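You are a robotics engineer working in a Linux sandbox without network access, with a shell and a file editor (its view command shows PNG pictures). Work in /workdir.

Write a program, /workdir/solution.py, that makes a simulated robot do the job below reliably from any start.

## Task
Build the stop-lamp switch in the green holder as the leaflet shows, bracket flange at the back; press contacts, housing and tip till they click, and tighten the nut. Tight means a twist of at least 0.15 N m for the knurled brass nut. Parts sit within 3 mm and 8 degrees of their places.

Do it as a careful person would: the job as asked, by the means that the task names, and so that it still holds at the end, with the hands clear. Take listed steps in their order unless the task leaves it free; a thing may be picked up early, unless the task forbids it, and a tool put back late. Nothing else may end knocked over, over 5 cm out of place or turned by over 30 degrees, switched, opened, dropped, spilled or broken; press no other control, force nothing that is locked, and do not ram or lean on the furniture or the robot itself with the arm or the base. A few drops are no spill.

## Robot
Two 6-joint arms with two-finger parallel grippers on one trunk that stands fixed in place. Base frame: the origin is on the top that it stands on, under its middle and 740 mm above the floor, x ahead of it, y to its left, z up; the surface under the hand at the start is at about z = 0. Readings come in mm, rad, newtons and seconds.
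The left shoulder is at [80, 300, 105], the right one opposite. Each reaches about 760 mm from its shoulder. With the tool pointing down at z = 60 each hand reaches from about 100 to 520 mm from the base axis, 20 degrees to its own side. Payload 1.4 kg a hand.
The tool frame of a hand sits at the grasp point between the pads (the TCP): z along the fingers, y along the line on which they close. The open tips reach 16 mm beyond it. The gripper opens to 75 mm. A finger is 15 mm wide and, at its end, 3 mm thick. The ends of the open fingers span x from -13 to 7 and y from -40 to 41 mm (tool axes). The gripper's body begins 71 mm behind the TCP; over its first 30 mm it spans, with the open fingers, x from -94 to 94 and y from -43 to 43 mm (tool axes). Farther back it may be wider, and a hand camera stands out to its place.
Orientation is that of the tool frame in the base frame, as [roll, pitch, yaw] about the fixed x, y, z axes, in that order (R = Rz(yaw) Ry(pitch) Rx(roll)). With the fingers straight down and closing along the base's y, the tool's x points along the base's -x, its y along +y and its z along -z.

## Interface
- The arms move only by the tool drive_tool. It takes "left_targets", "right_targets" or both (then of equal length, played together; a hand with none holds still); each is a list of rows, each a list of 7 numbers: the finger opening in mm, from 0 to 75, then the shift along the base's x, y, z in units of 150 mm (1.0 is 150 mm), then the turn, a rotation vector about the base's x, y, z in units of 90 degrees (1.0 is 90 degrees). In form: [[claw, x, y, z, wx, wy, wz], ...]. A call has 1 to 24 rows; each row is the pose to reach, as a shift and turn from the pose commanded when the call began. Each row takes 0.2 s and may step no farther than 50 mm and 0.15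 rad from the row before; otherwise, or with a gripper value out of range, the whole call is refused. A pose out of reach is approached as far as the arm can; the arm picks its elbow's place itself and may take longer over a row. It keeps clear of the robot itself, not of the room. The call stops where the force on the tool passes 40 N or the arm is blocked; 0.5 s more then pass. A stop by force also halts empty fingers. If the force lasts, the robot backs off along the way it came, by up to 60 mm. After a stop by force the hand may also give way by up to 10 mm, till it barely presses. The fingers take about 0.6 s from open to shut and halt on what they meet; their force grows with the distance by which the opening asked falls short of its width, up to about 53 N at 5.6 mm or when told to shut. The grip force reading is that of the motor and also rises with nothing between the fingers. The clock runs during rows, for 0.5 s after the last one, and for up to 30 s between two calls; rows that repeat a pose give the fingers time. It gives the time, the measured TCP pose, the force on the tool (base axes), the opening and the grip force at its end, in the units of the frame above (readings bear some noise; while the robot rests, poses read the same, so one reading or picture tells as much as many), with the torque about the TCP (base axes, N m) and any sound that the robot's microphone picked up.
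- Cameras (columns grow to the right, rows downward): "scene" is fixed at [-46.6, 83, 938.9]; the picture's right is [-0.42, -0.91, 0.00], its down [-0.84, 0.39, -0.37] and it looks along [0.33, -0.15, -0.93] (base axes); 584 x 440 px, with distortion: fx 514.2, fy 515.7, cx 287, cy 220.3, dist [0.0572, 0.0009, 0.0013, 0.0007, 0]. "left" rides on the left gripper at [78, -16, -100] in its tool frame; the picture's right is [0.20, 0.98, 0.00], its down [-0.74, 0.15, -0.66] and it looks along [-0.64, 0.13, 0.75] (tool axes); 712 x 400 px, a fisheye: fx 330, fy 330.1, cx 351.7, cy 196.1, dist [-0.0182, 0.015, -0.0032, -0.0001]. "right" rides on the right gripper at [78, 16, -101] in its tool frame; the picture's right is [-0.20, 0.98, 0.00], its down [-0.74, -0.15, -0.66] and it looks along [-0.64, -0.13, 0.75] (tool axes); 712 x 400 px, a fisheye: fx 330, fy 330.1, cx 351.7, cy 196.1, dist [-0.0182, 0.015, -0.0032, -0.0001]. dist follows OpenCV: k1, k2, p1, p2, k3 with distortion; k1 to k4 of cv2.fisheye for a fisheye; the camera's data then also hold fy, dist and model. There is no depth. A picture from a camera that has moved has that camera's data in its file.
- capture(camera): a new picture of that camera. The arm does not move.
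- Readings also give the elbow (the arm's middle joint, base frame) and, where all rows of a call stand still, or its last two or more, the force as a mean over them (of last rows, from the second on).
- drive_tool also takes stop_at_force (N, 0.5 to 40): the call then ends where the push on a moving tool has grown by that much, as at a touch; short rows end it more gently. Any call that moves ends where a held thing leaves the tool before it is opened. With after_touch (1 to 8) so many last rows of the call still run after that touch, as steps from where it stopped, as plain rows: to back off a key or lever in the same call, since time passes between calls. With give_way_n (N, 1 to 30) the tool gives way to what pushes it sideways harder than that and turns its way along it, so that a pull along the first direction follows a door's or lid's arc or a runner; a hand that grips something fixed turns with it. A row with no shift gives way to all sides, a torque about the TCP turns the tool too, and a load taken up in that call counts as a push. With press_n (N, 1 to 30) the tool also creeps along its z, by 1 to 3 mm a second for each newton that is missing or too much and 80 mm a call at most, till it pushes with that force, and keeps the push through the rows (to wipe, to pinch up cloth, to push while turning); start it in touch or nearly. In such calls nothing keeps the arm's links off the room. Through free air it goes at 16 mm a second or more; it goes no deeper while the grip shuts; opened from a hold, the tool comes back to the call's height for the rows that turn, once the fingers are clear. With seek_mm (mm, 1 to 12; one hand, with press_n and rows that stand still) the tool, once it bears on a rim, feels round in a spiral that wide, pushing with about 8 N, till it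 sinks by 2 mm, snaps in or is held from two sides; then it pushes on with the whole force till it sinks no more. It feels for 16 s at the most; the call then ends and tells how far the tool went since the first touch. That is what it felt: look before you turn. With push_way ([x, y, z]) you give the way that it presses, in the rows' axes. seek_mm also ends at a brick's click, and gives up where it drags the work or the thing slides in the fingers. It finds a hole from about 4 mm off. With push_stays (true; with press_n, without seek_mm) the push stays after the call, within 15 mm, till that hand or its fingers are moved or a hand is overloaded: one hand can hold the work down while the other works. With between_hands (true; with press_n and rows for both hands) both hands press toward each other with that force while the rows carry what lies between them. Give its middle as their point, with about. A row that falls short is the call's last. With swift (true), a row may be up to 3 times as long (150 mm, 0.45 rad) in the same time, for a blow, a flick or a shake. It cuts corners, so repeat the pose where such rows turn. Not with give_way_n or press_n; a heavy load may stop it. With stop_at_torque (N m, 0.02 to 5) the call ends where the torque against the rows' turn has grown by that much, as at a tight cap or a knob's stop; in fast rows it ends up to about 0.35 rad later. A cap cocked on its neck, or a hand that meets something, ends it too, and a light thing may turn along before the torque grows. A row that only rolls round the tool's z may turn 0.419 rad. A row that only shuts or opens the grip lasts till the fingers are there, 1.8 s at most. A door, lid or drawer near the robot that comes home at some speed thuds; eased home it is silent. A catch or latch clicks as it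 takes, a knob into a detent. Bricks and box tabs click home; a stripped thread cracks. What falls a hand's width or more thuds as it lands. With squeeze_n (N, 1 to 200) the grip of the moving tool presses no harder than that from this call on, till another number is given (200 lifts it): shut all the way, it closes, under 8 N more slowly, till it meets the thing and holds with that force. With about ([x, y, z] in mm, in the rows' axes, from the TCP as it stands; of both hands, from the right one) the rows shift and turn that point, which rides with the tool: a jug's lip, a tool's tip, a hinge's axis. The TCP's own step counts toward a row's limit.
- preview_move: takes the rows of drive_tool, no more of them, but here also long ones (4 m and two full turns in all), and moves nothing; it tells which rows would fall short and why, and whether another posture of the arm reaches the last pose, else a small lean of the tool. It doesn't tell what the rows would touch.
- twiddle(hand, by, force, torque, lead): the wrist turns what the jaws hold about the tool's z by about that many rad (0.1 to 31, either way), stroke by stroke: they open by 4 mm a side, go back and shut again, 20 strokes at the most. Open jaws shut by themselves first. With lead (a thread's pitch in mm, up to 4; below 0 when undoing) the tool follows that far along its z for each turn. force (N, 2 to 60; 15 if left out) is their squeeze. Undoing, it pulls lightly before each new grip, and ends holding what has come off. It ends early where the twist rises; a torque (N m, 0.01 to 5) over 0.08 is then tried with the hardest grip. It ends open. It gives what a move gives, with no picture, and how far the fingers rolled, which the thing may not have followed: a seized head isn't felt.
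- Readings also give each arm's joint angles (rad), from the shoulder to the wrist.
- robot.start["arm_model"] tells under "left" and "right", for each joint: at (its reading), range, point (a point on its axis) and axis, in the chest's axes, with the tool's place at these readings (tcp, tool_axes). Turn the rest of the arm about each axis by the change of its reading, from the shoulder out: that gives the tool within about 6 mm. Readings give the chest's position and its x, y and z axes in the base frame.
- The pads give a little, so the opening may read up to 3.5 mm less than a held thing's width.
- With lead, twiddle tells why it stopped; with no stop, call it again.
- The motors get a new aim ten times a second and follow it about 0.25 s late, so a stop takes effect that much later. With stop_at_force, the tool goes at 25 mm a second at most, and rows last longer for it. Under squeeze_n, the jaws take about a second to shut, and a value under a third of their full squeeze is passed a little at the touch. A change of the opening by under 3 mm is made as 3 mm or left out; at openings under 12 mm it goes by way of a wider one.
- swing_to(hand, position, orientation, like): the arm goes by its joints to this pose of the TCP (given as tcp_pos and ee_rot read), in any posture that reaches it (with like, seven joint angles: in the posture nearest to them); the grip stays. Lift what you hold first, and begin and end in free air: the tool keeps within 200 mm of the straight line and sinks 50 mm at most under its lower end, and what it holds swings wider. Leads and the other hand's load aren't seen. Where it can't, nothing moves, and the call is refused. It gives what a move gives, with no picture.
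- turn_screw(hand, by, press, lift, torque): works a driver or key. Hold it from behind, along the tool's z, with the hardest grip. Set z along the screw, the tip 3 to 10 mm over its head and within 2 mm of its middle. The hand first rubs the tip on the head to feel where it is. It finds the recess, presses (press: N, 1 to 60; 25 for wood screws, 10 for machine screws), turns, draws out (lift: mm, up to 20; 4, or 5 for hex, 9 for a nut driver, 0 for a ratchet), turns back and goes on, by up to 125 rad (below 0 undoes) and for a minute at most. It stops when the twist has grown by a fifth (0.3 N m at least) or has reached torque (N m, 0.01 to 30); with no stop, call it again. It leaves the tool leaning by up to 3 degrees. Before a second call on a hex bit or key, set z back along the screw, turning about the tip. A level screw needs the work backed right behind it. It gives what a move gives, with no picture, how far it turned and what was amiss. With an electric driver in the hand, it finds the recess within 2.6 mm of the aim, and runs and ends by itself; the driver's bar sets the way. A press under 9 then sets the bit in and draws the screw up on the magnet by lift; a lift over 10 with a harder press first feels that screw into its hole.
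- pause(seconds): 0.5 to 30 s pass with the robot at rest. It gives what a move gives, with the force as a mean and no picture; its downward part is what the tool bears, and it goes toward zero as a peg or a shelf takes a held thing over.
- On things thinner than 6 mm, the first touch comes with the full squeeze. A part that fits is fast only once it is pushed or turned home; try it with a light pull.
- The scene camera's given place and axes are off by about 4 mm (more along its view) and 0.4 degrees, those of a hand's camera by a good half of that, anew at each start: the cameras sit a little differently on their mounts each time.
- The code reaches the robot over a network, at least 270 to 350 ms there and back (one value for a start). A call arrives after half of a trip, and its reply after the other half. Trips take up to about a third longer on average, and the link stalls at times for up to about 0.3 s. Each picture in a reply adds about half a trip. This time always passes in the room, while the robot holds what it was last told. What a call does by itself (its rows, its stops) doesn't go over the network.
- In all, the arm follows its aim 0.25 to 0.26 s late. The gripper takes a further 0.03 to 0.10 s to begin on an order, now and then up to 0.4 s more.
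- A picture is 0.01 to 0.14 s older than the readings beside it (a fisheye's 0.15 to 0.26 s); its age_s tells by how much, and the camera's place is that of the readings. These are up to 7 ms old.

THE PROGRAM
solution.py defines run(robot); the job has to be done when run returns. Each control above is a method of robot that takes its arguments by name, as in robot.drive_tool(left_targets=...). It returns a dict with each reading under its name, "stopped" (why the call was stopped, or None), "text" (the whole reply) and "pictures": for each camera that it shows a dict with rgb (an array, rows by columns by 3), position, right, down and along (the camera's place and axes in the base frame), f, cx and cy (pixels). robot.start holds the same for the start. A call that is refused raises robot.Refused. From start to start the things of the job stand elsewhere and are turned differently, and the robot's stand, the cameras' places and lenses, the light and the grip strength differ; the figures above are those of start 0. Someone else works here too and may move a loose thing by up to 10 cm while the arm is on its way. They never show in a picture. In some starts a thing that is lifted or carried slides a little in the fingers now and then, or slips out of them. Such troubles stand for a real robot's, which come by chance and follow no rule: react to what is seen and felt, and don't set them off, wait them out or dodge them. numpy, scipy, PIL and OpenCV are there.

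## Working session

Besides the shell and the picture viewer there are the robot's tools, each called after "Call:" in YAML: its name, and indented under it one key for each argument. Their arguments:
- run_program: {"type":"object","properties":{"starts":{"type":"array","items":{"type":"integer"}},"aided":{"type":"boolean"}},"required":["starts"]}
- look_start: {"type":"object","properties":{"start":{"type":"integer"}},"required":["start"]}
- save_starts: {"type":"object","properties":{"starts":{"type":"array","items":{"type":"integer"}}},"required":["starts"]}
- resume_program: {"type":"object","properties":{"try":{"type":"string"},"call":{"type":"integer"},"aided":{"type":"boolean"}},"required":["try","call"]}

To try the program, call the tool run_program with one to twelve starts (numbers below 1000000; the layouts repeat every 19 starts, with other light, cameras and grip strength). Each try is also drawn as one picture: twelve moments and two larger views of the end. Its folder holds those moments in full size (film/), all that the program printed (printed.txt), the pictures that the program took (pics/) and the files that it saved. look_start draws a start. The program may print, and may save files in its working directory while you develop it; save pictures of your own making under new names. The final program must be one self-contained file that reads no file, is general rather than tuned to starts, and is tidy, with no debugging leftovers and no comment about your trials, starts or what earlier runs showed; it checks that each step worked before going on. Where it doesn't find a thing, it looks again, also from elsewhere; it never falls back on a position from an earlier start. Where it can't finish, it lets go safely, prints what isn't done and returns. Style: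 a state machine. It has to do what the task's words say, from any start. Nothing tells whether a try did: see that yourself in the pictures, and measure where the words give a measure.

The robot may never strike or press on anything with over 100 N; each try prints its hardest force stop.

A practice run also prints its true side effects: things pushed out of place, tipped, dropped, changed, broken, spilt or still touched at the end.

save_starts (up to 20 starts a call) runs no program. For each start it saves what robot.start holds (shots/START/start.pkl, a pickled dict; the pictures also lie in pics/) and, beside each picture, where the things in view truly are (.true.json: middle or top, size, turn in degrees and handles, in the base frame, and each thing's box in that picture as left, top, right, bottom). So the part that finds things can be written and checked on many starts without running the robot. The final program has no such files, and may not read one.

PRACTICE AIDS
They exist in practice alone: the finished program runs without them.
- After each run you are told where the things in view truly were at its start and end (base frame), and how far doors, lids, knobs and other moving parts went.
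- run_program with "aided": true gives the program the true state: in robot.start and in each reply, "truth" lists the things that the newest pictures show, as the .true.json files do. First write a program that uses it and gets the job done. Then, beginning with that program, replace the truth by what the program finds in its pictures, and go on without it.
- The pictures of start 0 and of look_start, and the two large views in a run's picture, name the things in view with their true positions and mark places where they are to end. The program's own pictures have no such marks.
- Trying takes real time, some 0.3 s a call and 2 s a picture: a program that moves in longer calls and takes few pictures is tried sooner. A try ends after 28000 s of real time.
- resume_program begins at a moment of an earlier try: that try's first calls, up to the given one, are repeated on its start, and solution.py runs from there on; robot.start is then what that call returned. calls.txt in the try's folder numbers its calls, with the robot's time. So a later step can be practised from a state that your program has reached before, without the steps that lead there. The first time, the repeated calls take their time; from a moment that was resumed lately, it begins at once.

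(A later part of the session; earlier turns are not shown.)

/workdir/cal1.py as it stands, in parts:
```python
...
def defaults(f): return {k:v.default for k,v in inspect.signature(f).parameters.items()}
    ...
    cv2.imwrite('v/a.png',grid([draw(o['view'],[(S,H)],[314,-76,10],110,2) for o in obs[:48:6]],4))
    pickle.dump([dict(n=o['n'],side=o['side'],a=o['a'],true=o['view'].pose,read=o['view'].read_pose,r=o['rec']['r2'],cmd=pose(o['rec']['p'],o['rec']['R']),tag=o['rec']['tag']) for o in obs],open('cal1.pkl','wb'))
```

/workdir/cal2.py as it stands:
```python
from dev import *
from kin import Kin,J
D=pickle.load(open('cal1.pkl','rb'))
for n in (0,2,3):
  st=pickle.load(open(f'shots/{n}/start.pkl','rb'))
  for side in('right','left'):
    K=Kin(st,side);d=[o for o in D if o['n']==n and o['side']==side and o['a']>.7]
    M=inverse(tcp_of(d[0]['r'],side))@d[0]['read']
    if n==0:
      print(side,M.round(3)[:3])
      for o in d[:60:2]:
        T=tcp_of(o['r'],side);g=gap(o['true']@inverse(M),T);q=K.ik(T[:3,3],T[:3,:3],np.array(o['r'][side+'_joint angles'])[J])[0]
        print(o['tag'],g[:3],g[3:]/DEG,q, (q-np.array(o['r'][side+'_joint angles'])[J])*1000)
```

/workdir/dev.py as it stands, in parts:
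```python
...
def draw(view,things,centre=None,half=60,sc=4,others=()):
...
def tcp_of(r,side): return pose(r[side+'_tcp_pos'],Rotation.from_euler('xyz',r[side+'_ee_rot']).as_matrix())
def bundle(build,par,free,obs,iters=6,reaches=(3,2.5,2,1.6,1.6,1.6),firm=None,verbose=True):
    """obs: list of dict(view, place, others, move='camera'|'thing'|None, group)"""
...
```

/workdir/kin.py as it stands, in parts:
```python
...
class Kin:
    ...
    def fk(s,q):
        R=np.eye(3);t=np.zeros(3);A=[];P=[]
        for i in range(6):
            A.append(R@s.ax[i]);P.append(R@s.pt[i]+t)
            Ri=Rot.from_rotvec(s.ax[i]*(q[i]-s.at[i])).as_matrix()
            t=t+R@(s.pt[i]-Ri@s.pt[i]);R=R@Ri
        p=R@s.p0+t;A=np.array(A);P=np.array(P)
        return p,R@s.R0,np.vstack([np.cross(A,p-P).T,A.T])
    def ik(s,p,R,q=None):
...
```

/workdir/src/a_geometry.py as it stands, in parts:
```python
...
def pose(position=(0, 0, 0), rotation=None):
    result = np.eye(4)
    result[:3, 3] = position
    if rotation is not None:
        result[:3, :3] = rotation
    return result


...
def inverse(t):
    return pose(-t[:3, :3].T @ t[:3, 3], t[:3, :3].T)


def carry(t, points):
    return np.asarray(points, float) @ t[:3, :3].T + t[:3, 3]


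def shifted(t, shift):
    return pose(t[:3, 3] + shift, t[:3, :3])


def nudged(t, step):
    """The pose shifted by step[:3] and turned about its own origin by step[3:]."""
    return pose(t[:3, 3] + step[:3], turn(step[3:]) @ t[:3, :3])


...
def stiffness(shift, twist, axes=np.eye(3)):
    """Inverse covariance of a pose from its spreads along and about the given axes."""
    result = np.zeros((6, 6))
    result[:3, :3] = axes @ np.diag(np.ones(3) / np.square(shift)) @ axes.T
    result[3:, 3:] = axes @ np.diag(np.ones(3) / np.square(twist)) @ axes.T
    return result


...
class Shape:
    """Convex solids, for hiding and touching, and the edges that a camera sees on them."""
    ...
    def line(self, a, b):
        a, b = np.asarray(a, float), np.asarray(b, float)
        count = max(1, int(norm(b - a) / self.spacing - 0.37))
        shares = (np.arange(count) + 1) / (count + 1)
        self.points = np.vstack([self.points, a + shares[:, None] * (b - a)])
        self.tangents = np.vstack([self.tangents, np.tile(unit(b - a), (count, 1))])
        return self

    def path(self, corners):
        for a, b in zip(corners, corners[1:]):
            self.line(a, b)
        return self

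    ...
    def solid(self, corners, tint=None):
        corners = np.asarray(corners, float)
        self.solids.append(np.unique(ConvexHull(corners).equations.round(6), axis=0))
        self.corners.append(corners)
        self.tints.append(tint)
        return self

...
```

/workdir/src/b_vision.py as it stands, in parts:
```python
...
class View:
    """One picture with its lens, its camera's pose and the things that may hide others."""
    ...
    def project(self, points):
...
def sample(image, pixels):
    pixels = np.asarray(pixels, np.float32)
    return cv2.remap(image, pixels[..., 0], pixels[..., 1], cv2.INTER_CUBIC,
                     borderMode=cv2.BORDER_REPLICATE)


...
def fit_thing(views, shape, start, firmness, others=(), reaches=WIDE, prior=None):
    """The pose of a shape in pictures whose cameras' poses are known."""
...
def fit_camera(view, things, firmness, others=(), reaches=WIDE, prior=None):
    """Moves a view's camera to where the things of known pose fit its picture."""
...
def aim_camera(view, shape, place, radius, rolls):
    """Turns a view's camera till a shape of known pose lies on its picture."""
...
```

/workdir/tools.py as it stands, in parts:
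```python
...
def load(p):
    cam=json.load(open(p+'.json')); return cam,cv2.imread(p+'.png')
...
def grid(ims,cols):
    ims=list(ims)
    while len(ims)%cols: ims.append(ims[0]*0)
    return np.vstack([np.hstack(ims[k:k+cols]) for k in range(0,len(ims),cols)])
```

```bash
cd /workdir; python3 -c "
import pickle
st,log=pickle.load(open('runs/004_start0/log.pkl','rb'));print(log[0]['r2'])"; sed -i "s/o\['rec'\]\['r2'\]/o['rec']['r']/" cal1.py; python3 cal1.py | grep rms; python3 cal2.py
```

```text
{'stopped': None, 'text': 'taken', 'taken': ''}
rms 0.192 {'px': (63.93, 0.01), 'pz': (7.45, 0.02), 'bx': (40.32, 0.01), 'by': (48.26, 0.01), 'bz': (22.64, 0.02), 'hx': (16.88, 0.01), 'hy': (28.95, 0.02), 'sx': (22.18, 0.01), 'sy': (36.28, 0.01), 'sd': (7.6, 0.01), 'sz': (2.92, 0.02), 'lx': (8.32, 0.01), 'ly': (36.45, 0.03), 'lc': (-26.03, 0.01)}
right [[ -0.2   -0.74  -0.64  78.32]
 [  0.98  -0.15  -0.13  17.11]
 [  0.    -0.66   0.76 -99.52]]
cal [-1.91  4.09 -3.33] [-2.05  0.19  2.1 ] [0.92 0.59 1.18 1.48 1.57 0.07] [-0.84 -1.81  1.45 -0.85  0.28 -0.01]
cal [-3.79  1.96 -6.36] [-2.15  0.61  2.4 ] [ 0.77 -0.2   2.16  0.8   1.64 -1.44] [ 0.3   0.47 -0.6   0.83 -0.39 -0.17]
cal [-2.82  2.06 -5.94] [-2.56 -0.17  1.92] [0.77 0.19 1.69 0.92 1.53 0.84] [ 1.38  0.07 -1.75  1.72 -0.5  -1.04]
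cal [-3.52  0.88 -5.01] [-2.38  0.12  2.23] [ 0.87 -0.37  2.21  0.91  1.63 -0.78] [ 0.78 -0.2   1.43 -0.38  0.63  0.17]
cal [-3.24  2.63 -3.75] [-1.7   0.39  2.25] [ 0.53 -0.17  2.02  1.04  1.56  0.22] [-0.85 -0.98  1.17 -1.22 -0.8   0.7 ]
cal [-2.41  3.6  -2.32] [-0.87  0.73  2.63] [ 0.61  0.38  1.41  1.4   1.56 -0.16] [-0.57 -1.32  1.16  0.3  -1.03  0.89]
cal [-1.93  2.43 -4.51] [-2.36  0.18  1.41] [ 0.63 -0.29  2.11  0.92  1.49  0.87] [ 0.95 -1.04  0.83 -0.98  1.55  1.47]
cal [-2.63  1.67 -2.84] [-0.75  0.76  2.16] [ 0.79  0.39  1.51  1.36  1.55 -1.17] [ 0.38 -0.47  1.63  0.1   0.13  0.39]
cal [-3.18  3.36 -3.35] [-1.81  0.47  2.01] [0.59 0.12 1.78 1.25 1.56 1.05] [ 0.69  0.45  0.63 -1.13  0.89  0.11]
cal [-2.56  0.61 -2.5 ] [-1.45  0.65  2.21] [ 0.83  0.4   1.46  1.27  1.57 -0.74] [-0.81 -0.97  1.71  0.06 -0.11 -0.49]
cal [-3.03 -1.22 -3.52] [-1.88  0.11  2.23] [ 1.01 -0.05  1.98  1.12  1.59 -0.86] [-1.05  0.28 -1.2   0.14 -0.65 -0.47]
fr [-1.95  3.27 -2.73] [-1.81  0.1   2.22] [0.64 0.39 1.49 1.27 1.57 0.64] [-0.49  0.05 -0.78  0.84 -1.13 -1.21]
fr0 [-1.45  1.72 -3.8 ] [-2.1   0.36  2.  ] [0.65 0.38 1.51 1.26 1.57 0.65] [-0.11 -1.01  0.94 -1.17  0.59  1.16]
fr1 [-2.94  3.2  -3.68] [-1.9   0.41  2.22] [0.63 0.39 1.5  1.26 1.57 0.64] [ 0.27  0.62 -2.73  2.43 -0.52 -2.29]
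fr2 [-2.08  2.36 -2.78] [-1.73  0.31  2.24] [0.64 0.4  1.51 1.24 1.57 0.64] [-0.12  1.47  0.31  0.96 -0.37  0.16]
frz [-1.78  2.79 -3.72] [-1.87  0.33  2.11] [0.64 0.4  1.49 1.25 1.57 0.64] [ 0.12  0.36  0.3   0.07  0.63 -0.42]
left [[   0.2    -0.74   -0.64   79.12]
 [   0.98    0.16    0.12  -15.68]
 [   0.01   -0.65    0.76 -101.67]]
cal [-6.4  -0.08  3.81] [-0.11 -2.75  0.51] [ 0.95  0.69  0.91  1.48  1.57 -0.83] [ 0.96 -1.75  1.94 -0.91  1.21  0.23]
cal [-5.65 -1.16  3.45] [-0.22 -3.72  0.67] [ 1.03  0.36  1.44  1.25  1.57 -0.4 ] [ 0.09  0.17 -0.33 -0.37 -0.03 -1.82]
cal [-8.89 -2.41  2.12] [-0.82 -3.43  0.27] [ 1.2   0.55  1.09  1.43  1.57 -0.73] [-0.06 -0.15 -0.01  0.46 -0.21  0.6 ]
cal [-7.75 -1.66  5.02] [ 0.01 -3.38  0.87] [ 1.02  0.24  1.62  0.99  1.58 -0.48] [ 0.67 -0.78 -0.35  0.03  0.52  1.  ]
cal [-3.71 -1.27  2.79] [ 0.24 -3.54  0.94] [ 1.    0.57  1.17  1.21  1.58 -0.07] [-0.54 -1.36  0.93 -1.02 -0.06 -0.84]
```

```bash
cd /workdir; cat > cal2.py <<'E'
from dev import *
from kin import Kin,J
D=pickle.load(open('cal1.pkl','rb'))
for side in('right','left'):
    Ms=[]
    for n in range(19):
        st=pickle.load(open(f'shots/{n}/start.pkl','rb'));Ms.append(inverse(tcp_of(st,side))@View(st['pictures'][side]).pose)
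    G=np.array([gap(m,Ms[0]) for m in Ms]);M0=nudged(Ms[0],G.mean(0));print(side,'start M',M0[:3].round(4).tolist(),'sd',G.std(0)*[1,1,1,57,57,57])
    for n in(0,2,3):
        d=[o for o in D if o['n']==n and o['side']==side and o['a']>.7]
        G=np.array([gap(inverse(tcp_of(o['r'],side))@o['read'],M0) for o in d]);print(' ',n,G.mean(0)*[1,1,1,57,57,57],G.std(0)*[1,1,1,57,57,57])
        st=pickle.load(open(f'shots/{n}/start.pkl','rb'));K=Kin(st,side)
        Q=[]
        for o in d:
            T=o['read']@inverse(M0);Q.append(K.ik(T[:3,3],T[:3,:3],np.array(o['r'][side+'_joint angles'])[J])[0])
        Q=np.array(Q)
        def model(x,q):
            p,R,Jm=K.fk(q);tz=Jm[2]/300
            p,R,_=K.fk(q+x[:6]+np.r_[0,x[13:16]*tz[1:4],0,0])
            return pose(p,R)@nudged(M0,x[6:12])
        def res(x):
            Hh=nudged(np.eye(4),np.r_[x[16:18],0,0,0,0]);r=[]
            for o,q in zip(d,Q):
                t=o['true'].copy();t[:3,3]=(t[:3,3]-[314,-76,0])*(1+x[12])+[314,-76,0]
                r.append(gap(Hh@t,model(x,q))*[1,1,1,150,150,150])
            return np.r_[np.ravel(r),x/np.r_[[.05]*6,2,2,2,.005,.005,.005,.02,.03,.03,.03,1,1]*.4]
        s=least_squares(res,np.zeros(18),x_scale='jac');x=s.x;r=s.fun[:-18].reshape(-1,6)
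        print('    dq',x[:6]/DEG,'dM',x[6:9],x[9:12]/DEG,'scale%.4f'%x[12],'sag',x[13:16]/DEG,'H',x[16:],'\n    res',r.std(0)*[1,1,1,.38,.38,.38])
        if n==0 and side=='right':
            for o,q,rr in zip(d,Q,r):
                Jm=K.fk(q)[2];c=model(x,q);Jc=Jm.copy();Jc[:3]+=np.cross(Jm[3:].T,c[:3,3]-K.fk(q)[0]).T
                qc=K.ik(o['cmd'][:3,3],o['cmd'][:3,:3],q)[0]
                print('     ',o['tag'],rr*[1,1,1,.38,.38,.38],np.linalg.solve(Jc,rr/[1,1,1,150,150,150])*1e3,((qc-q)*1e3).round(1))
E
python3 cal2.py
```

```text
right start M [[-0.2029, -0.7385, -0.643, 78.2158], [0.9792, -0.1533, -0.1328, 16.2488], [-0.0005, -0.6565, 0.7543, -98.9593]] sd [0.52 0.46 0.34 0.06 0.06 0.06]
  0 [ 0.27  0.17 -0.35  0.02  0.03 -0.06] [0.48 0.48 0.25 0.07 0.11 0.21]
    dq [ 0.05  1.01 -0.05  0.86  0.78 -2.03] dM [-0.35  3.39  1.56] [ 0.15 -0.4  -0.17] scale-0.0093 sag [ 0.32 -0.37 -0.15] H [-0.35 -5.84] 
    res [0.52 0.75 0.59 0.2  0.15 0.17]
      cal [ 0.14  2.08 -0.53 -0.63 -0.06 -0.25] [  2.41  12.42 -13.83   9.6    6.7    7.66] [-2.6  7.7 -9.4 11.   2.6 -4.2]
      cal [-0.19 -0.24 -0.12 -0.22  0.2  -0.06] [-0.39  2.3  -0.66  3.61  0.05  0.73] [ -2.8  -5.7   7.2 -11.1  -5.1 -11.4]
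      cal [ 0.35  1.53 -1.04 -0.11  0.02  0.21] [ 3.97  4.86  0.79 -4.18  1.13 -0.23] [ -3.1  -1.5   4.  -16.2  -0.3 -12.1]
      cal [-0.18  0.19 -0.07 -0.03 -0.22  0.49] [ 2.58  1.72 -2.62 -1.66  0.04 -6.63] [ -0.8  -2.9   3.2 -13.8  -8.3   7.3]
      cal [-0.07 -0.17 -0.02  0.02 -0.06  0.2 ] [ 0.4   0.21 -0.47 -0.57 -0.55 -3.19] [ 0.8  4.4 -2.7  5.9  7.9 -8.7]
      cal [ 0.07  0.48  0.05 -0.13 -0.25  0.19] [ 2.91  1.31 -3.43 -0.05  4.   -1.8 ] [-0.8  3.9  0.7  1.2 -4.2  7.3]
      cal [ 0.23  0.56 -0.25 -0.26  0.01 -0.06] [ 1.83  5.31 -0.83 -0.69  3.63  1.62] [ -1.2  -0.    1.8 -10.9   7.1  -9.9]
      cal [ 0.18 -1.18  1.44 -0.12  0.21  0.31] [-1.87  0.82 -4.93  8.09 -2.75 -6.98] [ -6.1   1.6  -0.2   6.3 -11.2   2.8]
      cal [ 0.11 -0.43 -0.26  0.26 -0.05  0.2 ] [-1.72 -1.93  2.19 -3.33 -4.62 -4.15] [ 1.2 -3.3  2.  -8.2 -3.6 -3.7]
      cal [-0.1  -0.1  -0.56 -0.27 -0.08 -0.06] [0.68 0.65 0.91 1.   4.42 1.3 ] [  1.6   8.5 -10.9   9.8  -1.9  10.5]
      cal [ 0.12  0.89 -0.29  0.25  0.14 -0.12] [ 0.23  2.26 -2.32 -0.42 -5.03  2.04] [ 0.6 -2.8  0.1  5.2  5.5 -6.8]
      cal [-0.82 -1.12 -0.85  0.29  0.   -0.13] [-2.03 -6.37  9.88 -6.77 -3.88  0.08] [ -1.2  -3.4   8.  -10.8   1.3  -9.1]
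      cal [ 0.23 -0.05  0.79  0.08 -0.02  0.17] [-0.61  1.23 -3.67  1.51 -2.29 -2.97] [-1.6 -0.1 -2.2 -7.9  9.7  7. ]
      cal [-0.02  0.4   1.49  0.12  0.15 -0.16] [-0.62  0.84 -5.95  6.14 -3.02  2.4 ] [-2.7 -2.6  4.6  1.3  9.5 -7.2]
      cal [-0.49 -0.36 -0.67  0.23 -0.25 -0.25] [-0.56 -3.69  6.08 -8.41 -0.17  3.92] [-1.5 -4.1  4.6  4.3 12.2 -7.2]
      cal [ 1.23 -0.42 -0.08 -0.    0.13 -0.15] [-3.84  4.35 -6.25  3.53 -1.44 -1.33] [-3.2 -0.7  2.4  6.7  8.5  5.6]
      cal [-0.89  0.68  0.34  0.13 -0.19  0.05] [ 3.67 -3.35  1.66 -2.36 -0.07  2.73] [-3.3 -3.   2.4 -5.9  8.5 10.5]
      cal [ 0.11 -0.53 -0.07 -0.14 -0.03 -0.06] [-1.2  -0.15  0.94  0.39  2.02 -0.84] [  2.5  -4.4   4.7 -14.4  -5.6  -8.7]
      cal [ 0.46 -0.94  0.36 -0.1   0.06 -0.16] [-3.26  0.31 -1.    2.6   0.42 -0.53] [-0.9  9.2 -8.9  9.1  2.  -9.8]
      cal [ 0.59 -0.45  0.03 -0.26  0.13  0.09] [-1.93  3.13 -0.93  2.61  0.47 -3.67] [ -5.8  -4.4   5.5 -12.6   6.6   1.3]
      cal [-0.11 -1.05 -0.57 -0.24 -0.25 -0.03] [-0.21 -2.25  6.82 -3.39  6.02 -0.25] [ -4.6   3.5  -1.5   4.3  -2.5 -12.5]
      cal [-1.05  1.19 -0.35 -0.38 -0.33 -0.02] [12.61  2.71  4.03 -4.92 11.21 10.89] [ -1.9   3.2   6.3 -20.3  10.1  -8.1]
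      fr [-0.76  0.37  0.59 -0.11 -0.15  0.03] [ 2.76 -2.2  -0.65  1.86  3.09  2.19] [ 0.1  1.4  5.3 -9.6 -5.   7.2]
      fr0 [-0.79  0.26  0.34  0.06 -0.28  0.11] [ 2.63 -4.21  2.35 -2.61  2.06  0.76] [-2.5  2.3  1.4  0.2 -4.7 -5. ]
      fr0 [ 0.69 -0.16 -0.44 -0.27 -0.16 -0.24] [-1.47  0.8  -0.92  0.81  5.33  2.76] [ 0.1 -6.9  4.7 -9.2 -3.8  6. ]
      fr1 [ 0.56 -0.72  0.25  0.02 -0.25 -0.19] [-2.72 -3.48  1.81 -1.99  2.45  0.57] [ 1.6 -0.3  4.5  0.3 -3.4  8.7]
      fr1 [-0.79  0.72  0.01 -0.12 -0.04  0.03] [ 3.38 -0.23 -0.16  1.14  2.1   2.8 ] [ -1.8  -9.3   9.4 -11.4  -3.1  -9. ]
      fr2 [ 0.28  0.16 -0.23 -0.09 -0.25 -0.15] [ 0.01 -1.18  0.34 -1.7   3.92  2.69] [ 1.   0.2 -0.7  1.7 -2.8  2.4]
      fr2 [ 0.15 -0.34  0.9   0.05 -0.15 -0.01] [-0.84 -2.34 -1.55  1.25  0.9  -0.69] [ 1.4  1.2  4.2 -8.6 -2.6  1.6]
      frz [ 0.65 -0.51  0.39  0.04 -0.25 -0.07] [-2.03 -2.44 -0.26 -1.22  2.01 -0.85] [ -0.1   2.8   5.4 -12.   -2.5   1.1]
      frz [ 0.16  0.21 -0.46 -0.08 -0.16 -0.11] [ 0.28 -0.45  0.98 -2.    2.85  2.18] [ 1.2 -5.3  0.8  0.8 -2.4  1.8]
  2 [ 0.37 -0.47 -0.07 -0.02  0.07 -0.09] [0.45 0.43 0.3  0.07 0.12 0.19]
    dq [ 0.2   2.47 -1.3   2.66  1.72 -3.02] dM [ 0.14 -0.65 -4.34] [ 0.1  -0.31 -0.  ] scale-0.0069 sag [ 0.99 -0.87  0.14] H [-4.92 -5.61] 
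    res [0.59 0.96 0.88 0.22 0.2  0.17]
  3 [ 0.19 -0.46 -0.2   0.07  0.02 -0.06] [0.42 0.36 0.29 0.1  0.09 0.18]
    dq [ 0.64  1.17 -0.5  -0.14  2.97 -1.43] dM [-1.32 -0.92  1.68] [-0.05 -0.23  0.02] scale-0.0072 sag [ 0.37 -0.26 -0.27] H [ 6.44 -7.18] 
    res [0.63 0.78 0.6  0.22 0.18 0.2 ]
left start M [[0.2034, -0.7385, -0.6429, 78.1251], [0.9791, 0.1534, 0.1336, -16.2411], [-0.0, -0.6566, 0.7542, -100.5986]] sd [0.91 0.85 0.15 0.06 0.06 0.07]
  0 [-0.24  0.8   0.13  0.11  0.05  0.06] [0.62 0.36 0.47 0.16 0.14 0.18]
    dq [ 1.21 -0.56  1.28 -0.83  2.4   1.42] dM [-2.07 -0.91  1.58] [-0.57 -0.5   0.04] scale-0.0187 sag [-0.26  1.03 -2.59] H [ 5.55 -2.9 ] 
    res [0.97 0.93 0.56 0.15 0.23 0.18]
  2 [ 1.33  0.27 -0.18  0.12  0.05 -0.01] [0.43 0.62 0.36 0.1  0.18 0.23]
    dq [ 0.03 -0.24  1.01 -0.47 -0.34 -0.1 ] dM [1.72 0.74 3.18] [-0.5  -0.45 -0.04] scale-0.0229 sag [-0.37  0.39 -1.82] H [ 3.86 -3.  ] 
    res [0.75 0.8  0.7  0.19 0.22 0.25]
  3 [ 1.39 -0.23 -0.2   0.04  0.01  0.09] [0.3  0.69 0.46 0.2  0.16 0.22]
    dq [ 0.67  0.61 -1.39  1.89  3.21 -4.68] dM [1.94 0.96 0.23] [-0.28  0.01 -0.01] scale-0.0076 sag [-0.04 -1.29 -0.65] H [0.58 1.64] 
    res [0.95 0.99 0.52 0.22 0.23 0.17]
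```

```bash
cd /workdir; cat > cal2.py <<'E'
from dev import *
from kin import Kin,J
D=pickle.load(open('cal1.pkl','rb'))
MM={'right':pose([78.2,16.2,-100.6],Rotation.from_matrix([[-0.2029, -0.7385, -0.643], [0.9792, -0.1533, -0.1328], [0, -0.6565, 0.7543]]).as_matrix())}
S=np.diag([1,-1,1,1.]);MM['left']=S@MM['right']@np.diag([-1,1,1,1.])
for side in('right',):
  M0=MM[side]
  for n in(0,2,3):
    d=[o for o in D if o['n']==n and o['side']==side and o['a']>.7]
    st=pickle.load(open(f'shots/{n}/start.pkl','rb'));K=Kin(st,side)
    Qj=np.array([np.array(o['r'][side+'_joint angles'])[J] for o in d])
    ik=lambda Ts:np.array([K.ik(T[:3,3],T[:3,:3],q)[0] for T,q in zip(Ts,Qj)])
    Qc=ik([o['read']@inverse(M0) for o in d]);Qt=ik([tcp_of(o['r'],side) for o in d]);Qm=ik([o['cmd'] for o in d])
    B=np.sign(np.diff(np.vstack([K.at,Qm]),axis=0))
    for name,Q,bl in(('joint',Qj,0),('cam',Qc,0),('tcp',Qt,0),('mean',(Qj+Qc+Qt)/3,0),('joint+bl',Qj,1),('mean+bl',(Qj+Qc+Qt)/3,1),('cmd+bl',Qm,1)):
        def model(x,q,b):
            p,R,Jm=K.fk(q);tz=Jm[2]/300
            p,R,_=K.fk(q+x[:6]+np.r_[0,x[13:16]*tz[1:4],0,0]+bl*b*x[18:24])
            return pose(p,R)@nudged(M0,x[6:12])
        def res(x):
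            Hh=nudged(np.eye(4),np.r_[x[16:18],0,0,0,0]);r=[]
            for o,q,b in zip(d,Q,B):
                t=o['true'].copy();t[:3,3]=(t[:3,3]-[314,-76,0])*(.992)+[314,-76,.55]
                r.append(gap(Hh@t@inverse(M0),model(x,q,b)@inverse(M0))*[1,1,1,100,100,100])
            return np.r_[np.ravel(r),x/np.r_[[.05]*6,2,2,2,.005,.005,.005,.02,.03,.03,.03,5,5,[.02]*6]*.4]
        s=least_squares(res,np.zeros(24),x_scale='jac');x=s.x;r=s.fun[:-24].reshape(-1,6)
        print(n,name.ljust(9),'res',r.std(0)*[1,1,1,.57,.57,.57],'fr',r[-9:,:3].std(0),'bl',x[18:]*1e3 if bl else '')
        if name=='mean+bl':print('    dq',x[:6]/DEG,'dM',x[6:9],x[9:12]/DEG,'sag',x[13:16]/DEG,'H',x[16:18])
    print('   lag',((Qm-Qj)*B)[:22].mean(0)*1e3,((Qm-Qj)*B)[:22].std(0)*1e3,'mean',(Qm-Qj).mean(0)*1e3)
E
python3 cal2.py
```

```text
0 joint     res [0.67 0.78 0.61 0.23 0.18 0.22] fr [0.56 0.58 0.44] bl 
0 cam       res [0.49 0.64 0.6  0.2  0.16 0.17] fr [0.61 0.51 0.43] bl 
0 tcp       res [0.6  0.75 0.58 0.23 0.18 0.21] fr [0.56 0.54 0.42] bl 
0 mean      res [0.55 0.7  0.58 0.22 0.17 0.17] fr [0.56 0.54 0.4 ] bl 
0 joint+bl  res [0.59 0.67 0.6  0.24 0.18 0.17] fr [0.43 0.57 0.31] bl [-1.19 -0.73 -0.11  0.64 -1.56  2.26]
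0 mean+bl   res [0.48 0.6  0.57 0.22 0.16 0.14] fr [0.39 0.48 0.22] bl [-1.17 -0.82 -0.29  0.2  -1.36  1.47]
    dq [ 0.07  0.13  0.55  1.08  0.77 -2.04] dM [-0.49  3.55  2.94] [ 0.15 -0.35 -0.18] sag [-0.12  0.1  -0.77] H [-1.41 -6.72]
0 cmd+bl    res [0.87 1.37 0.91 0.36 0.26 0.27] fr [0.84 0.59 0.88] bl [-1.23 -3.57 -2.14 -6.19 -2.79 -6.67]
   lag [ 0.07  2.53  3.55 10.59  2.36 10.97] [2.15 4.75 4.86 4.02 6.81 4.6 ] mean [ 0.4  -1.37  1.84 -1.76  0.46 -1.31]
2 joint     res [0.54 0.84 0.68 0.24 0.25 0.17] fr [0.5  0.71 0.35] bl 
2 cam       res [0.48 0.74 0.73 0.24 0.21 0.17] fr [0.54 0.66 0.42] bl 
2 tcp       res [0.56 0.79 0.64 0.24 0.23 0.16] fr [0.51 0.71 0.39] bl 
2 mean      res [0.49 0.78 0.67 0.24 0.23 0.14] fr [0.51 0.68 0.36] bl 
2 joint+bl  res [0.44 0.6  0.61 0.25 0.25 0.18] fr [0.33 0.48 0.28] bl [-2.17 -0.86  0.41  0.52 -0.9   1.24]
2 mean+bl   res [0.36 0.54 0.61 0.25 0.23 0.16] fr [0.31 0.48 0.18] bl [-2.13 -1.   -0.02  0.18 -0.85  0.6 ]
    dq [ 0.43  1.44 -0.74  3.05  1.7  -2.85] dM [-0.39 -0.74 -1.67] [ 0.08 -0.27  0.  ] sag [ 0.41 -0.32 -0.65] H [-6.91 -5.31]
2 cmd+bl    res [0.79 1.05 0.94 0.38 0.34 0.3 ] fr [1.04 0.62 0.8 ] bl [-2.27 -4.18 -2.2  -6.29 -2.79 -8.38]
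   lag [ 0.31  2.42  2.88  9.01  0.99 12.66] [1.98 3.22 3.22 2.68 6.45 4.83] mean [ 0.47 -1.3   1.69 -1.77 -0.38 -2.12]
3 joint     res [0.59 0.84 0.7  0.23 0.2  0.18] fr [0.49 0.64 0.5 ] bl 
3 cam       res [0.51 0.7  0.57 0.23 0.19 0.2 ] fr [0.59 0.59 0.46] bl 
3 tcp       res [0.58 0.77 0.6  0.23 0.2  0.18] fr [0.59 0.58 0.3 ] bl 
3 mean      res [0.53 0.74 0.6  0.23 0.19 0.17] fr [0.54 0.58 0.38] bl 
3 joint+bl  res [0.5  0.64 0.69 0.23 0.2  0.14] fr [0.35 0.67 0.3 ] bl [-1.95 -1.02 -0.93 -0.29 -0.89  1.08]
3 mean+bl   res [0.42 0.55 0.59 0.23 0.19 0.14] fr [0.34 0.55 0.19] bl [-1.84 -0.84 -0.75 -0.51 -1.08  0.38]
    dq [ 0.62  0.53  0.11  0.01  2.97 -1.47] dM [-1.68 -0.82  3.21] [-0.01 -0.2   0.01] sag [ 0.12  0.17 -0.7 ] H [ 5.25 -7.68]
3 cmd+bl    res [0.65 1.03 0.94 0.34 0.29 0.27] fr [0.74 0.63 0.79] bl [-1.84 -3.91 -2.7  -7.33 -2.72 -8.67]
   lag [ 0.47  2.54  2.32  9.37  1.54 11.65] [2.37 2.5  3.05 2.74 6.17 4.34] mean [ 0.21 -0.24  0.07 -0.23  0.39 -0.73]
```

```bash
cd /workdir
cat > t.py <<'E'
from dev import *
M0=pose([78.2,16.2,-100.6],Rotation.from_matrix([[-0.2029, -0.7385, -0.643], [0.9792, -0.1533, -0.1328], [0, -0.6565, 0.7543]]).as_matrix())
st,log=pickle.load(open('runs/004_start0/log.pkl','rb'))
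rs=[r for r in log if r['tag']=='fing']
def rect(v,f,a0,a1,b0,b1,s=7):
    A,B=np.meshgrid(np.arange(a0,a1,1/s),np.arange(b0,b1,1/s))
    im=sample(v.rgb[...,::-1].copy(),v.project(f(A,B)));im=(255*(im/255)**.6).astype(np.uint8)
    for k in range(a0,a1,10): im[:,int((k-a0)*s)]=(0,0,255) if k==0 else (90,90,90)
    for k in range(b0,b1,10): im[int((k-b0)*s)]=(0,0,255) if k==0 else (90,90,90)
    return im
o=[]
v=View(rs[0]['pics']['right']);v.pose=M0
o.append(rect(v,lambda A,B:np.stack([A,A*0-37.5,B],-1),-60,20,-70,30))
o.append(rect(v,lambda A,B:np.stack([A*0+6,A,B],-1),-70,70,-70,30))
cv2.imwrite('v/a.png',np.hstack(o))
cv2.imwrite('v/b.png',np.hstack([cv2.resize((255*(r['pics']['right']['rgb'][90:,120:600,::-1]/255)**.6).astype(np.uint8),None,fx=1.3,fy=1.3) for r in (rs[0],rs[3],rs[5])]))
for r in rs: print(r['r']['right_opening'],r['r']['right_gripper_force'])
E
python3 t.py
```

```text
75.1 0.0
75.1 0.1
30.2 0.1
30.2 0.0
30.2 0.0
0.0 36.8
0.0 37.6
```

View /workdir/v/a.png

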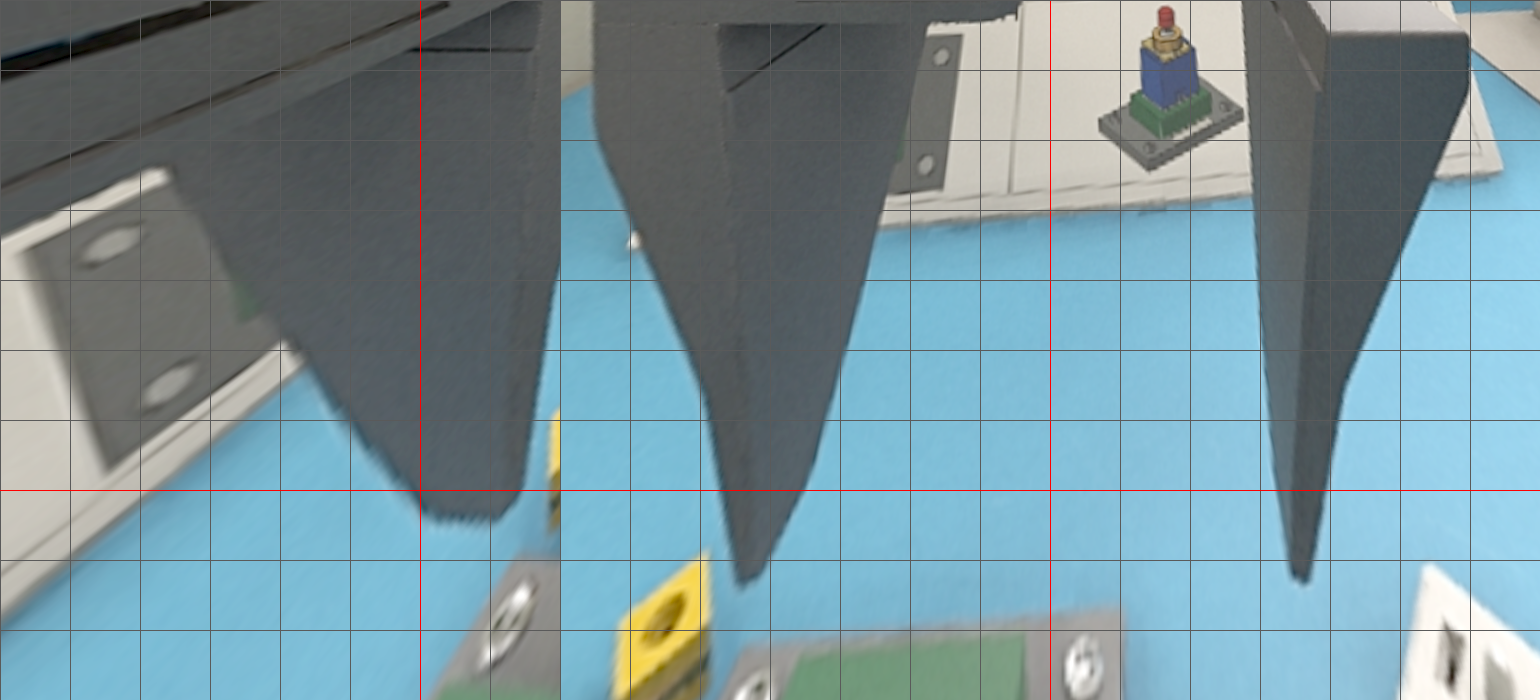

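View /workdir/v/b.png

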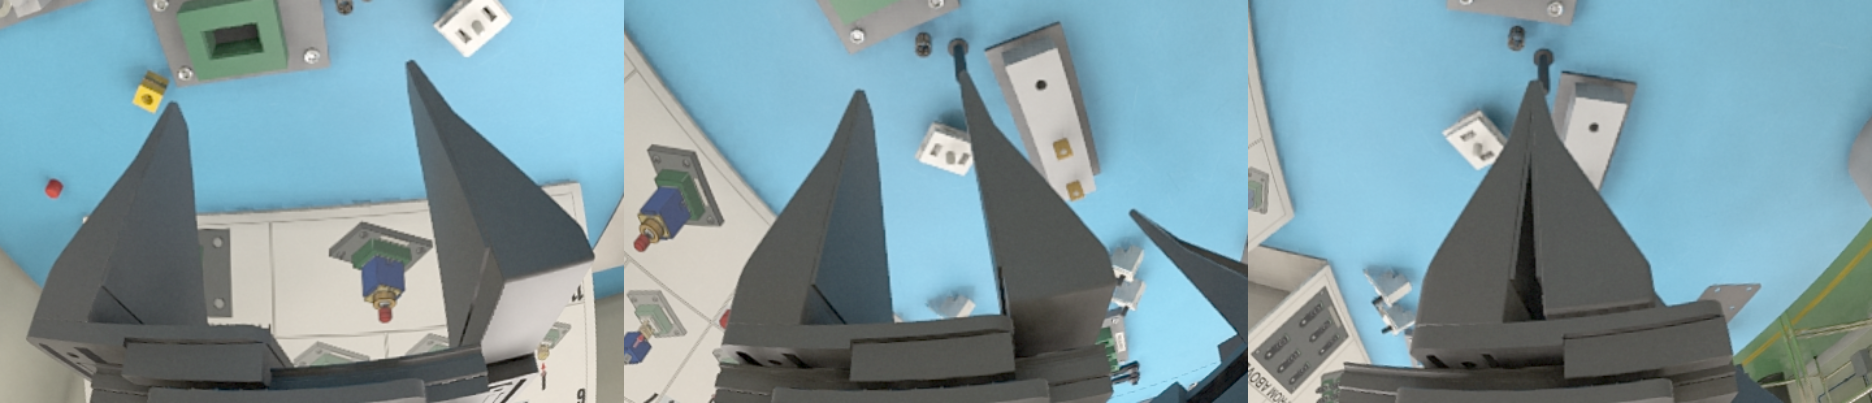

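```bash
cd /workdir; cat > cal3.py <<'E'
from dev import *
import copy
from cal1 import defaults
def finger(zt=16,xf=6,kf=.07,ki=.04,y0=0,t0=2.2,z1=-12,t1=5,z2=-48,t2=21,xb0=-4,zb1=-2,xb1=-18,xb2=-46):
    yi=lambda z:y0+ki*(zt-z);xfr=lambda z:xf+kf*(zt-z)
    s=Shape(1.5)
    out=[(xfr(z),yi(z)+t,z) for z,t in((zt,t0),(z1,t1),(z2,t2))]
    inn=[(xfr(z),yi(z),z) for z in(zt,z2)]
    back=[(x,yi(z),z) for x,z in((xb0,zt),(xb1,zb1),(xb2,-40))]
    s.path(out).path(inn).path(back).line(out[0],inn[0]).line(inn[0],back[0])
    s.solid([out[0],inn[0],back[0],np.add(back[0],[0,t0,0]),out[1],(xfr(z1),yi(z1),z1),back[1],np.add(back[1],[0,2,0]),(xb1+(xb2-xb1)*(z1-zb1)/(-40-zb1),yi(z1),z1)])
    s.solid([out[1],(xfr(z1),yi(z1),z1),(xb1+(xb2-xb1)*(z1-zb1)/(-40-zb1),yi(z1),z1),out[2],inn[1],back[2],np.add(back[2],[0,8,0])])
    return s
M0=pose([78,16,-100.6],Rotation.from_matrix([[-0.2029, -0.7385, -0.643], [0.9792, -0.1533, -0.1328], [0, -0.6565, 0.7543]]).as_matrix())
MIR=np.diag([1,-1,1,1.]);MM={'right':M0,'left':MIR@M0@np.diag([-1,1,1,1.])}
def places(op): return [pose([0,op/2,0]),MIR@pose([0,op/2,0])]
if __name__=='__main__':
    par=defaults(finger);obs=[];sets={}
    for n in range(19):
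        st=pickle.load(open(f'shots/{n}/start.pkl','rb'))
        for side in MM: sets[n,side]=[(st['pictures'][side],st[side+'_opening'])]
    ext=[]
    for n in(0,2,3):
        st,log=pickle.load(open(f'runs/004_start{n}/log.pkl','rb'))
        rs=[r for r in log if r['tag']=='fing']
        sets[n,'right']+=[(r['pics']['right'],r['r']['right_opening']) for r in rs for _ in range(2) if r['r']['right_opening']>1]
        ext+=[(n,r) for r in rs]
    for rep in range(2):
      S=finger(**par);obs=[]
      for key,l in sets.items():
        v=View(l[0][0]);best=None;th=[(S,t) for t in places(l[0][1])]
        for dy,dz in itertools.product((-3,0,3),(-3,0,3)):
            v.pose=shifted(MM[key[1]],[0,dy,dz]);f=fit_camera(v,th,stiffness(3,.004),prior=MM[key[1]])
            if best is None or f.agreement>best.agreement:best=f
        for p,op in l:
            v=View(p);v.pose=best.pose
            for t in places(op): obs.append(dict(view=copy.copy(v),place=t,move='camera',group=key,a=best.agreement))
      par=bundle(finger,par,[k for k in par if k not in('zt','xf','zb1')],obs,10,reaches=(5,4,3,3,2.5,2,1.6),firm=stiffness(3,.0003))
    G=np.array([gap(o['view'].pose,MM[o['group'][1]]) for o in {o['group']:o for o in obs}.values()])
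    print(G[0::2].mean(0),G[1::2].mean(0),G.std(0)*[1,1,1,57,57,57]);print(G[[0,4,6]]);print(np.array([o['a'] for o in {o['group']:o for o in obs}.values()]))
    S=finger(**par)
    ims=[draw(o['view'],[(S,t) for t in places(2*abs(o['place'][1,3]))],[0,0,-25],170,1.5) for o in (obs[0],obs[10],obs[-1])]
    pickle.dump(par,open('finger.pkl','wb'))
    for n,r in [ext[i] for i in(0,2,4)]:
        v=View(r['pics']['left']);T=tcp_of(r['r'],'right');B=Shape();th=places(r['r']['right_opening'])
        for t in th:
            B.points=np.vstack([B.points,carry(t,S.points)]);B.tangents=np.vstack([B.tangents,S.tangents@t[:3,:3].T])
            for c in S.corners:B.solid(carry(t,c))
        aim_camera(v,B,T,50,np.arange(-6,7,2)*DEG);f=fit_thing([v],B,T,stiffness(4,.04));print(f.agreement)
        ims.append(draw(v,[(B,f.pose)],carry(T,[0,0,-15]),85,3))
    cv2.imwrite('v/a.png',grid(ims,3))
E
python3 cal3.py
```

```text
rms 0.243 {'kf': (0.04, 0.0), 'ki': (0.05, 0.0), 'y0': (-0.5, 0.02), 't0': (3.49, 0.03), 'z1': (-14.22, 0.11), 't1': (6.42, 0.03), 'z2': (-46.6, 0.31), 't2': (23.91, 0.18), 'xb0': (0.24, 0.13), 'xb1': (-19.28, 0.09), 'xb2': (-51.8, 0.11)}
rms 0.217 {'kf': (0.01, 0.0), 'ki': (0.05, 0.0), 'y0': (-0.42, 0.02), 't0': (3.29, 0.02), 'z1': (-13.4, 0.08), 't1': (6.92, 0.02), 'z2': (-45.19, 0.3), 't2': (26.41, 0.19), 'xb0': (-3.79, 0.08), 'xb1': (-22.55, 0.06), 'xb2': (-55.42, 0.1)}
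[ 0.23  0.75  2.    0.   -0.   -0.  ] [-0.17  0.28  2.7  -0.   -0.    0.  ] [1.13 1.39 2.43 0.06 0.05 0.07]
[[-0.73  3.83  4.62  0.   -0.   -0.  ]
 [-0.64 -0.62  0.59  0.   -0.   -0.  ]
 [-1.6  -0.56  5.62 -0.   -0.    0.  ]]
[0.53 0.34 0.53 0.6  0.46 0.34 0.46 0.32 0.37 0.47 0.5  0.45 0.52 0.51 0.34 0.57 0.53 0.54 0.53 0.58 0.47 0.56 0.43 0.57 0.51 0.55 0.49 0.34 0.46 0.49 0.38
 0.41 0.47 0.58 0.52 0.5  0.21 0.36]
0.5347723960876465
1.0
0.7502166032791138
```

View /workdir/v/a.png

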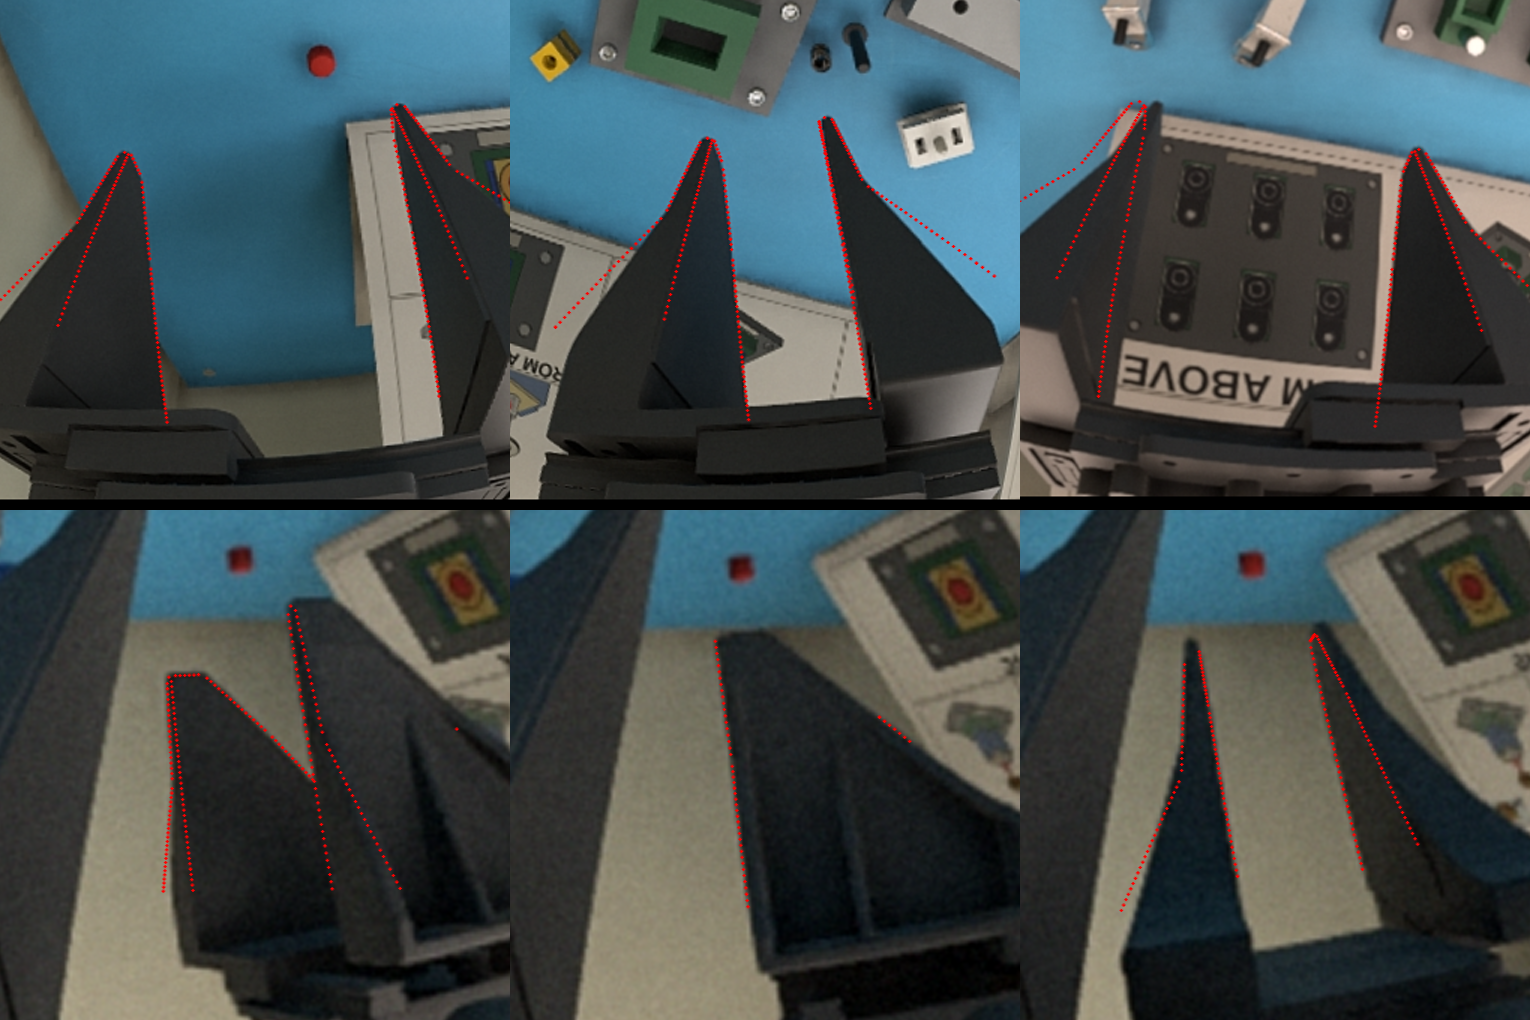

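```bash
cd /workdir; python3 - <<'E'
s=open('cal3.py').read()
s=s.replace("zt=16,xf=6,kf=.07,ki=.04,y0=0,t0=2.2,z1=-12,t1=5,z2=-48,t2=21,xb0=-4,zb1=-2,xb1=-18,xb2=-46","zt=16,xf=6,kf=.01,ki=.045,y0=-.2,t0=2.8,z1=-11,t1=5.6,z2=-46,t2=17,xb0=-4,zb1=-2,xb1=-20,xb2=-52")
s=s.replace("itertools.product((-3,0,3),(-3,0,3))","itertools.product((-4,-2,0,2,4),(-3,0,3,6))")
s=s.replace("      par=bundle(finger,par,[k for k in par if k not in('zt','xf','zb1')]","      par=bundle(finger,par,[k for k in par if k not in('zt','xf','zb1','z2')]")
s=s.replace("for rep in range(2)","for rep in range(3)")
open('cal3.py','w').write(s)
E
python3 cal3.py
```

```text
rms 0.196 {'kf': (0.01, 0.0), 'ki': (0.05, 0.0), 'y0': (-0.3, 0.01), 't0': (3.24, 0.02), 'z1': (-10.67, 0.08), 't1': (6.49, 0.02), 't2': (19.19, 0.03), 'xb0': (-4.47, 0.07), 'xb1': (-22.76, 0.05), 'xb2': (-55.15, 0.09)}
rms 0.182 {'kf': (0.0, 0.0), 'ki': (0.05, 0.0), 'y0': (-0.36, 0.01), 't0': (3.26, 0.02), 'z1': (-10.35, 0.08), 't1': (6.51, 0.02), 't2': (19.42, 0.03), 'xb0': (-4.43, 0.07), 'xb1': (-22.95, 0.05), 'xb2': (-55.67, 0.09)}
rms 0.18 {'kf': (0.0, 0.0), 'ki': (0.05, 0.0), 'y0': (-0.41, 0.01), 't0': (3.32, 0.03), 'z1': (-10.12, 0.08), 't1': (6.52, 0.02), 't2': (19.53, 0.03), 'xb0': (-4.39, 0.07), 'xb1': (-23.02, 0.05), 'xb2': (-56.02, 0.09)}
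[-0.13  0.48  2.44  0.   -0.   -0.  ] [ 0.44 -0.09  1.63 -0.    0.    0.  ] [1.59 1.27 2.03 0.12 0.08 0.08]
[[-0.84  3.55  4.99 -0.   -0.   -0.  ]
 [-0.99 -0.82  0.73  0.    0.   -0.  ]
 [-1.88 -0.68  6.01 -0.    0.    0.  ]]
[0.68 0.63 0.7  0.77 0.63 0.77 0.65 0.69 0.67 0.61 0.68 0.58 0.68 0.75 0.49 0.73 0.72 0.69 0.68 0.75 0.61 0.72 0.6  0.77 0.69 0.71 0.67 0.65 0.59 0.65 0.56
 0.6  0.63 0.71 0.69 0.74 0.37 0.66]
0.6193983554840088
1.0
0.7462949156761169
```

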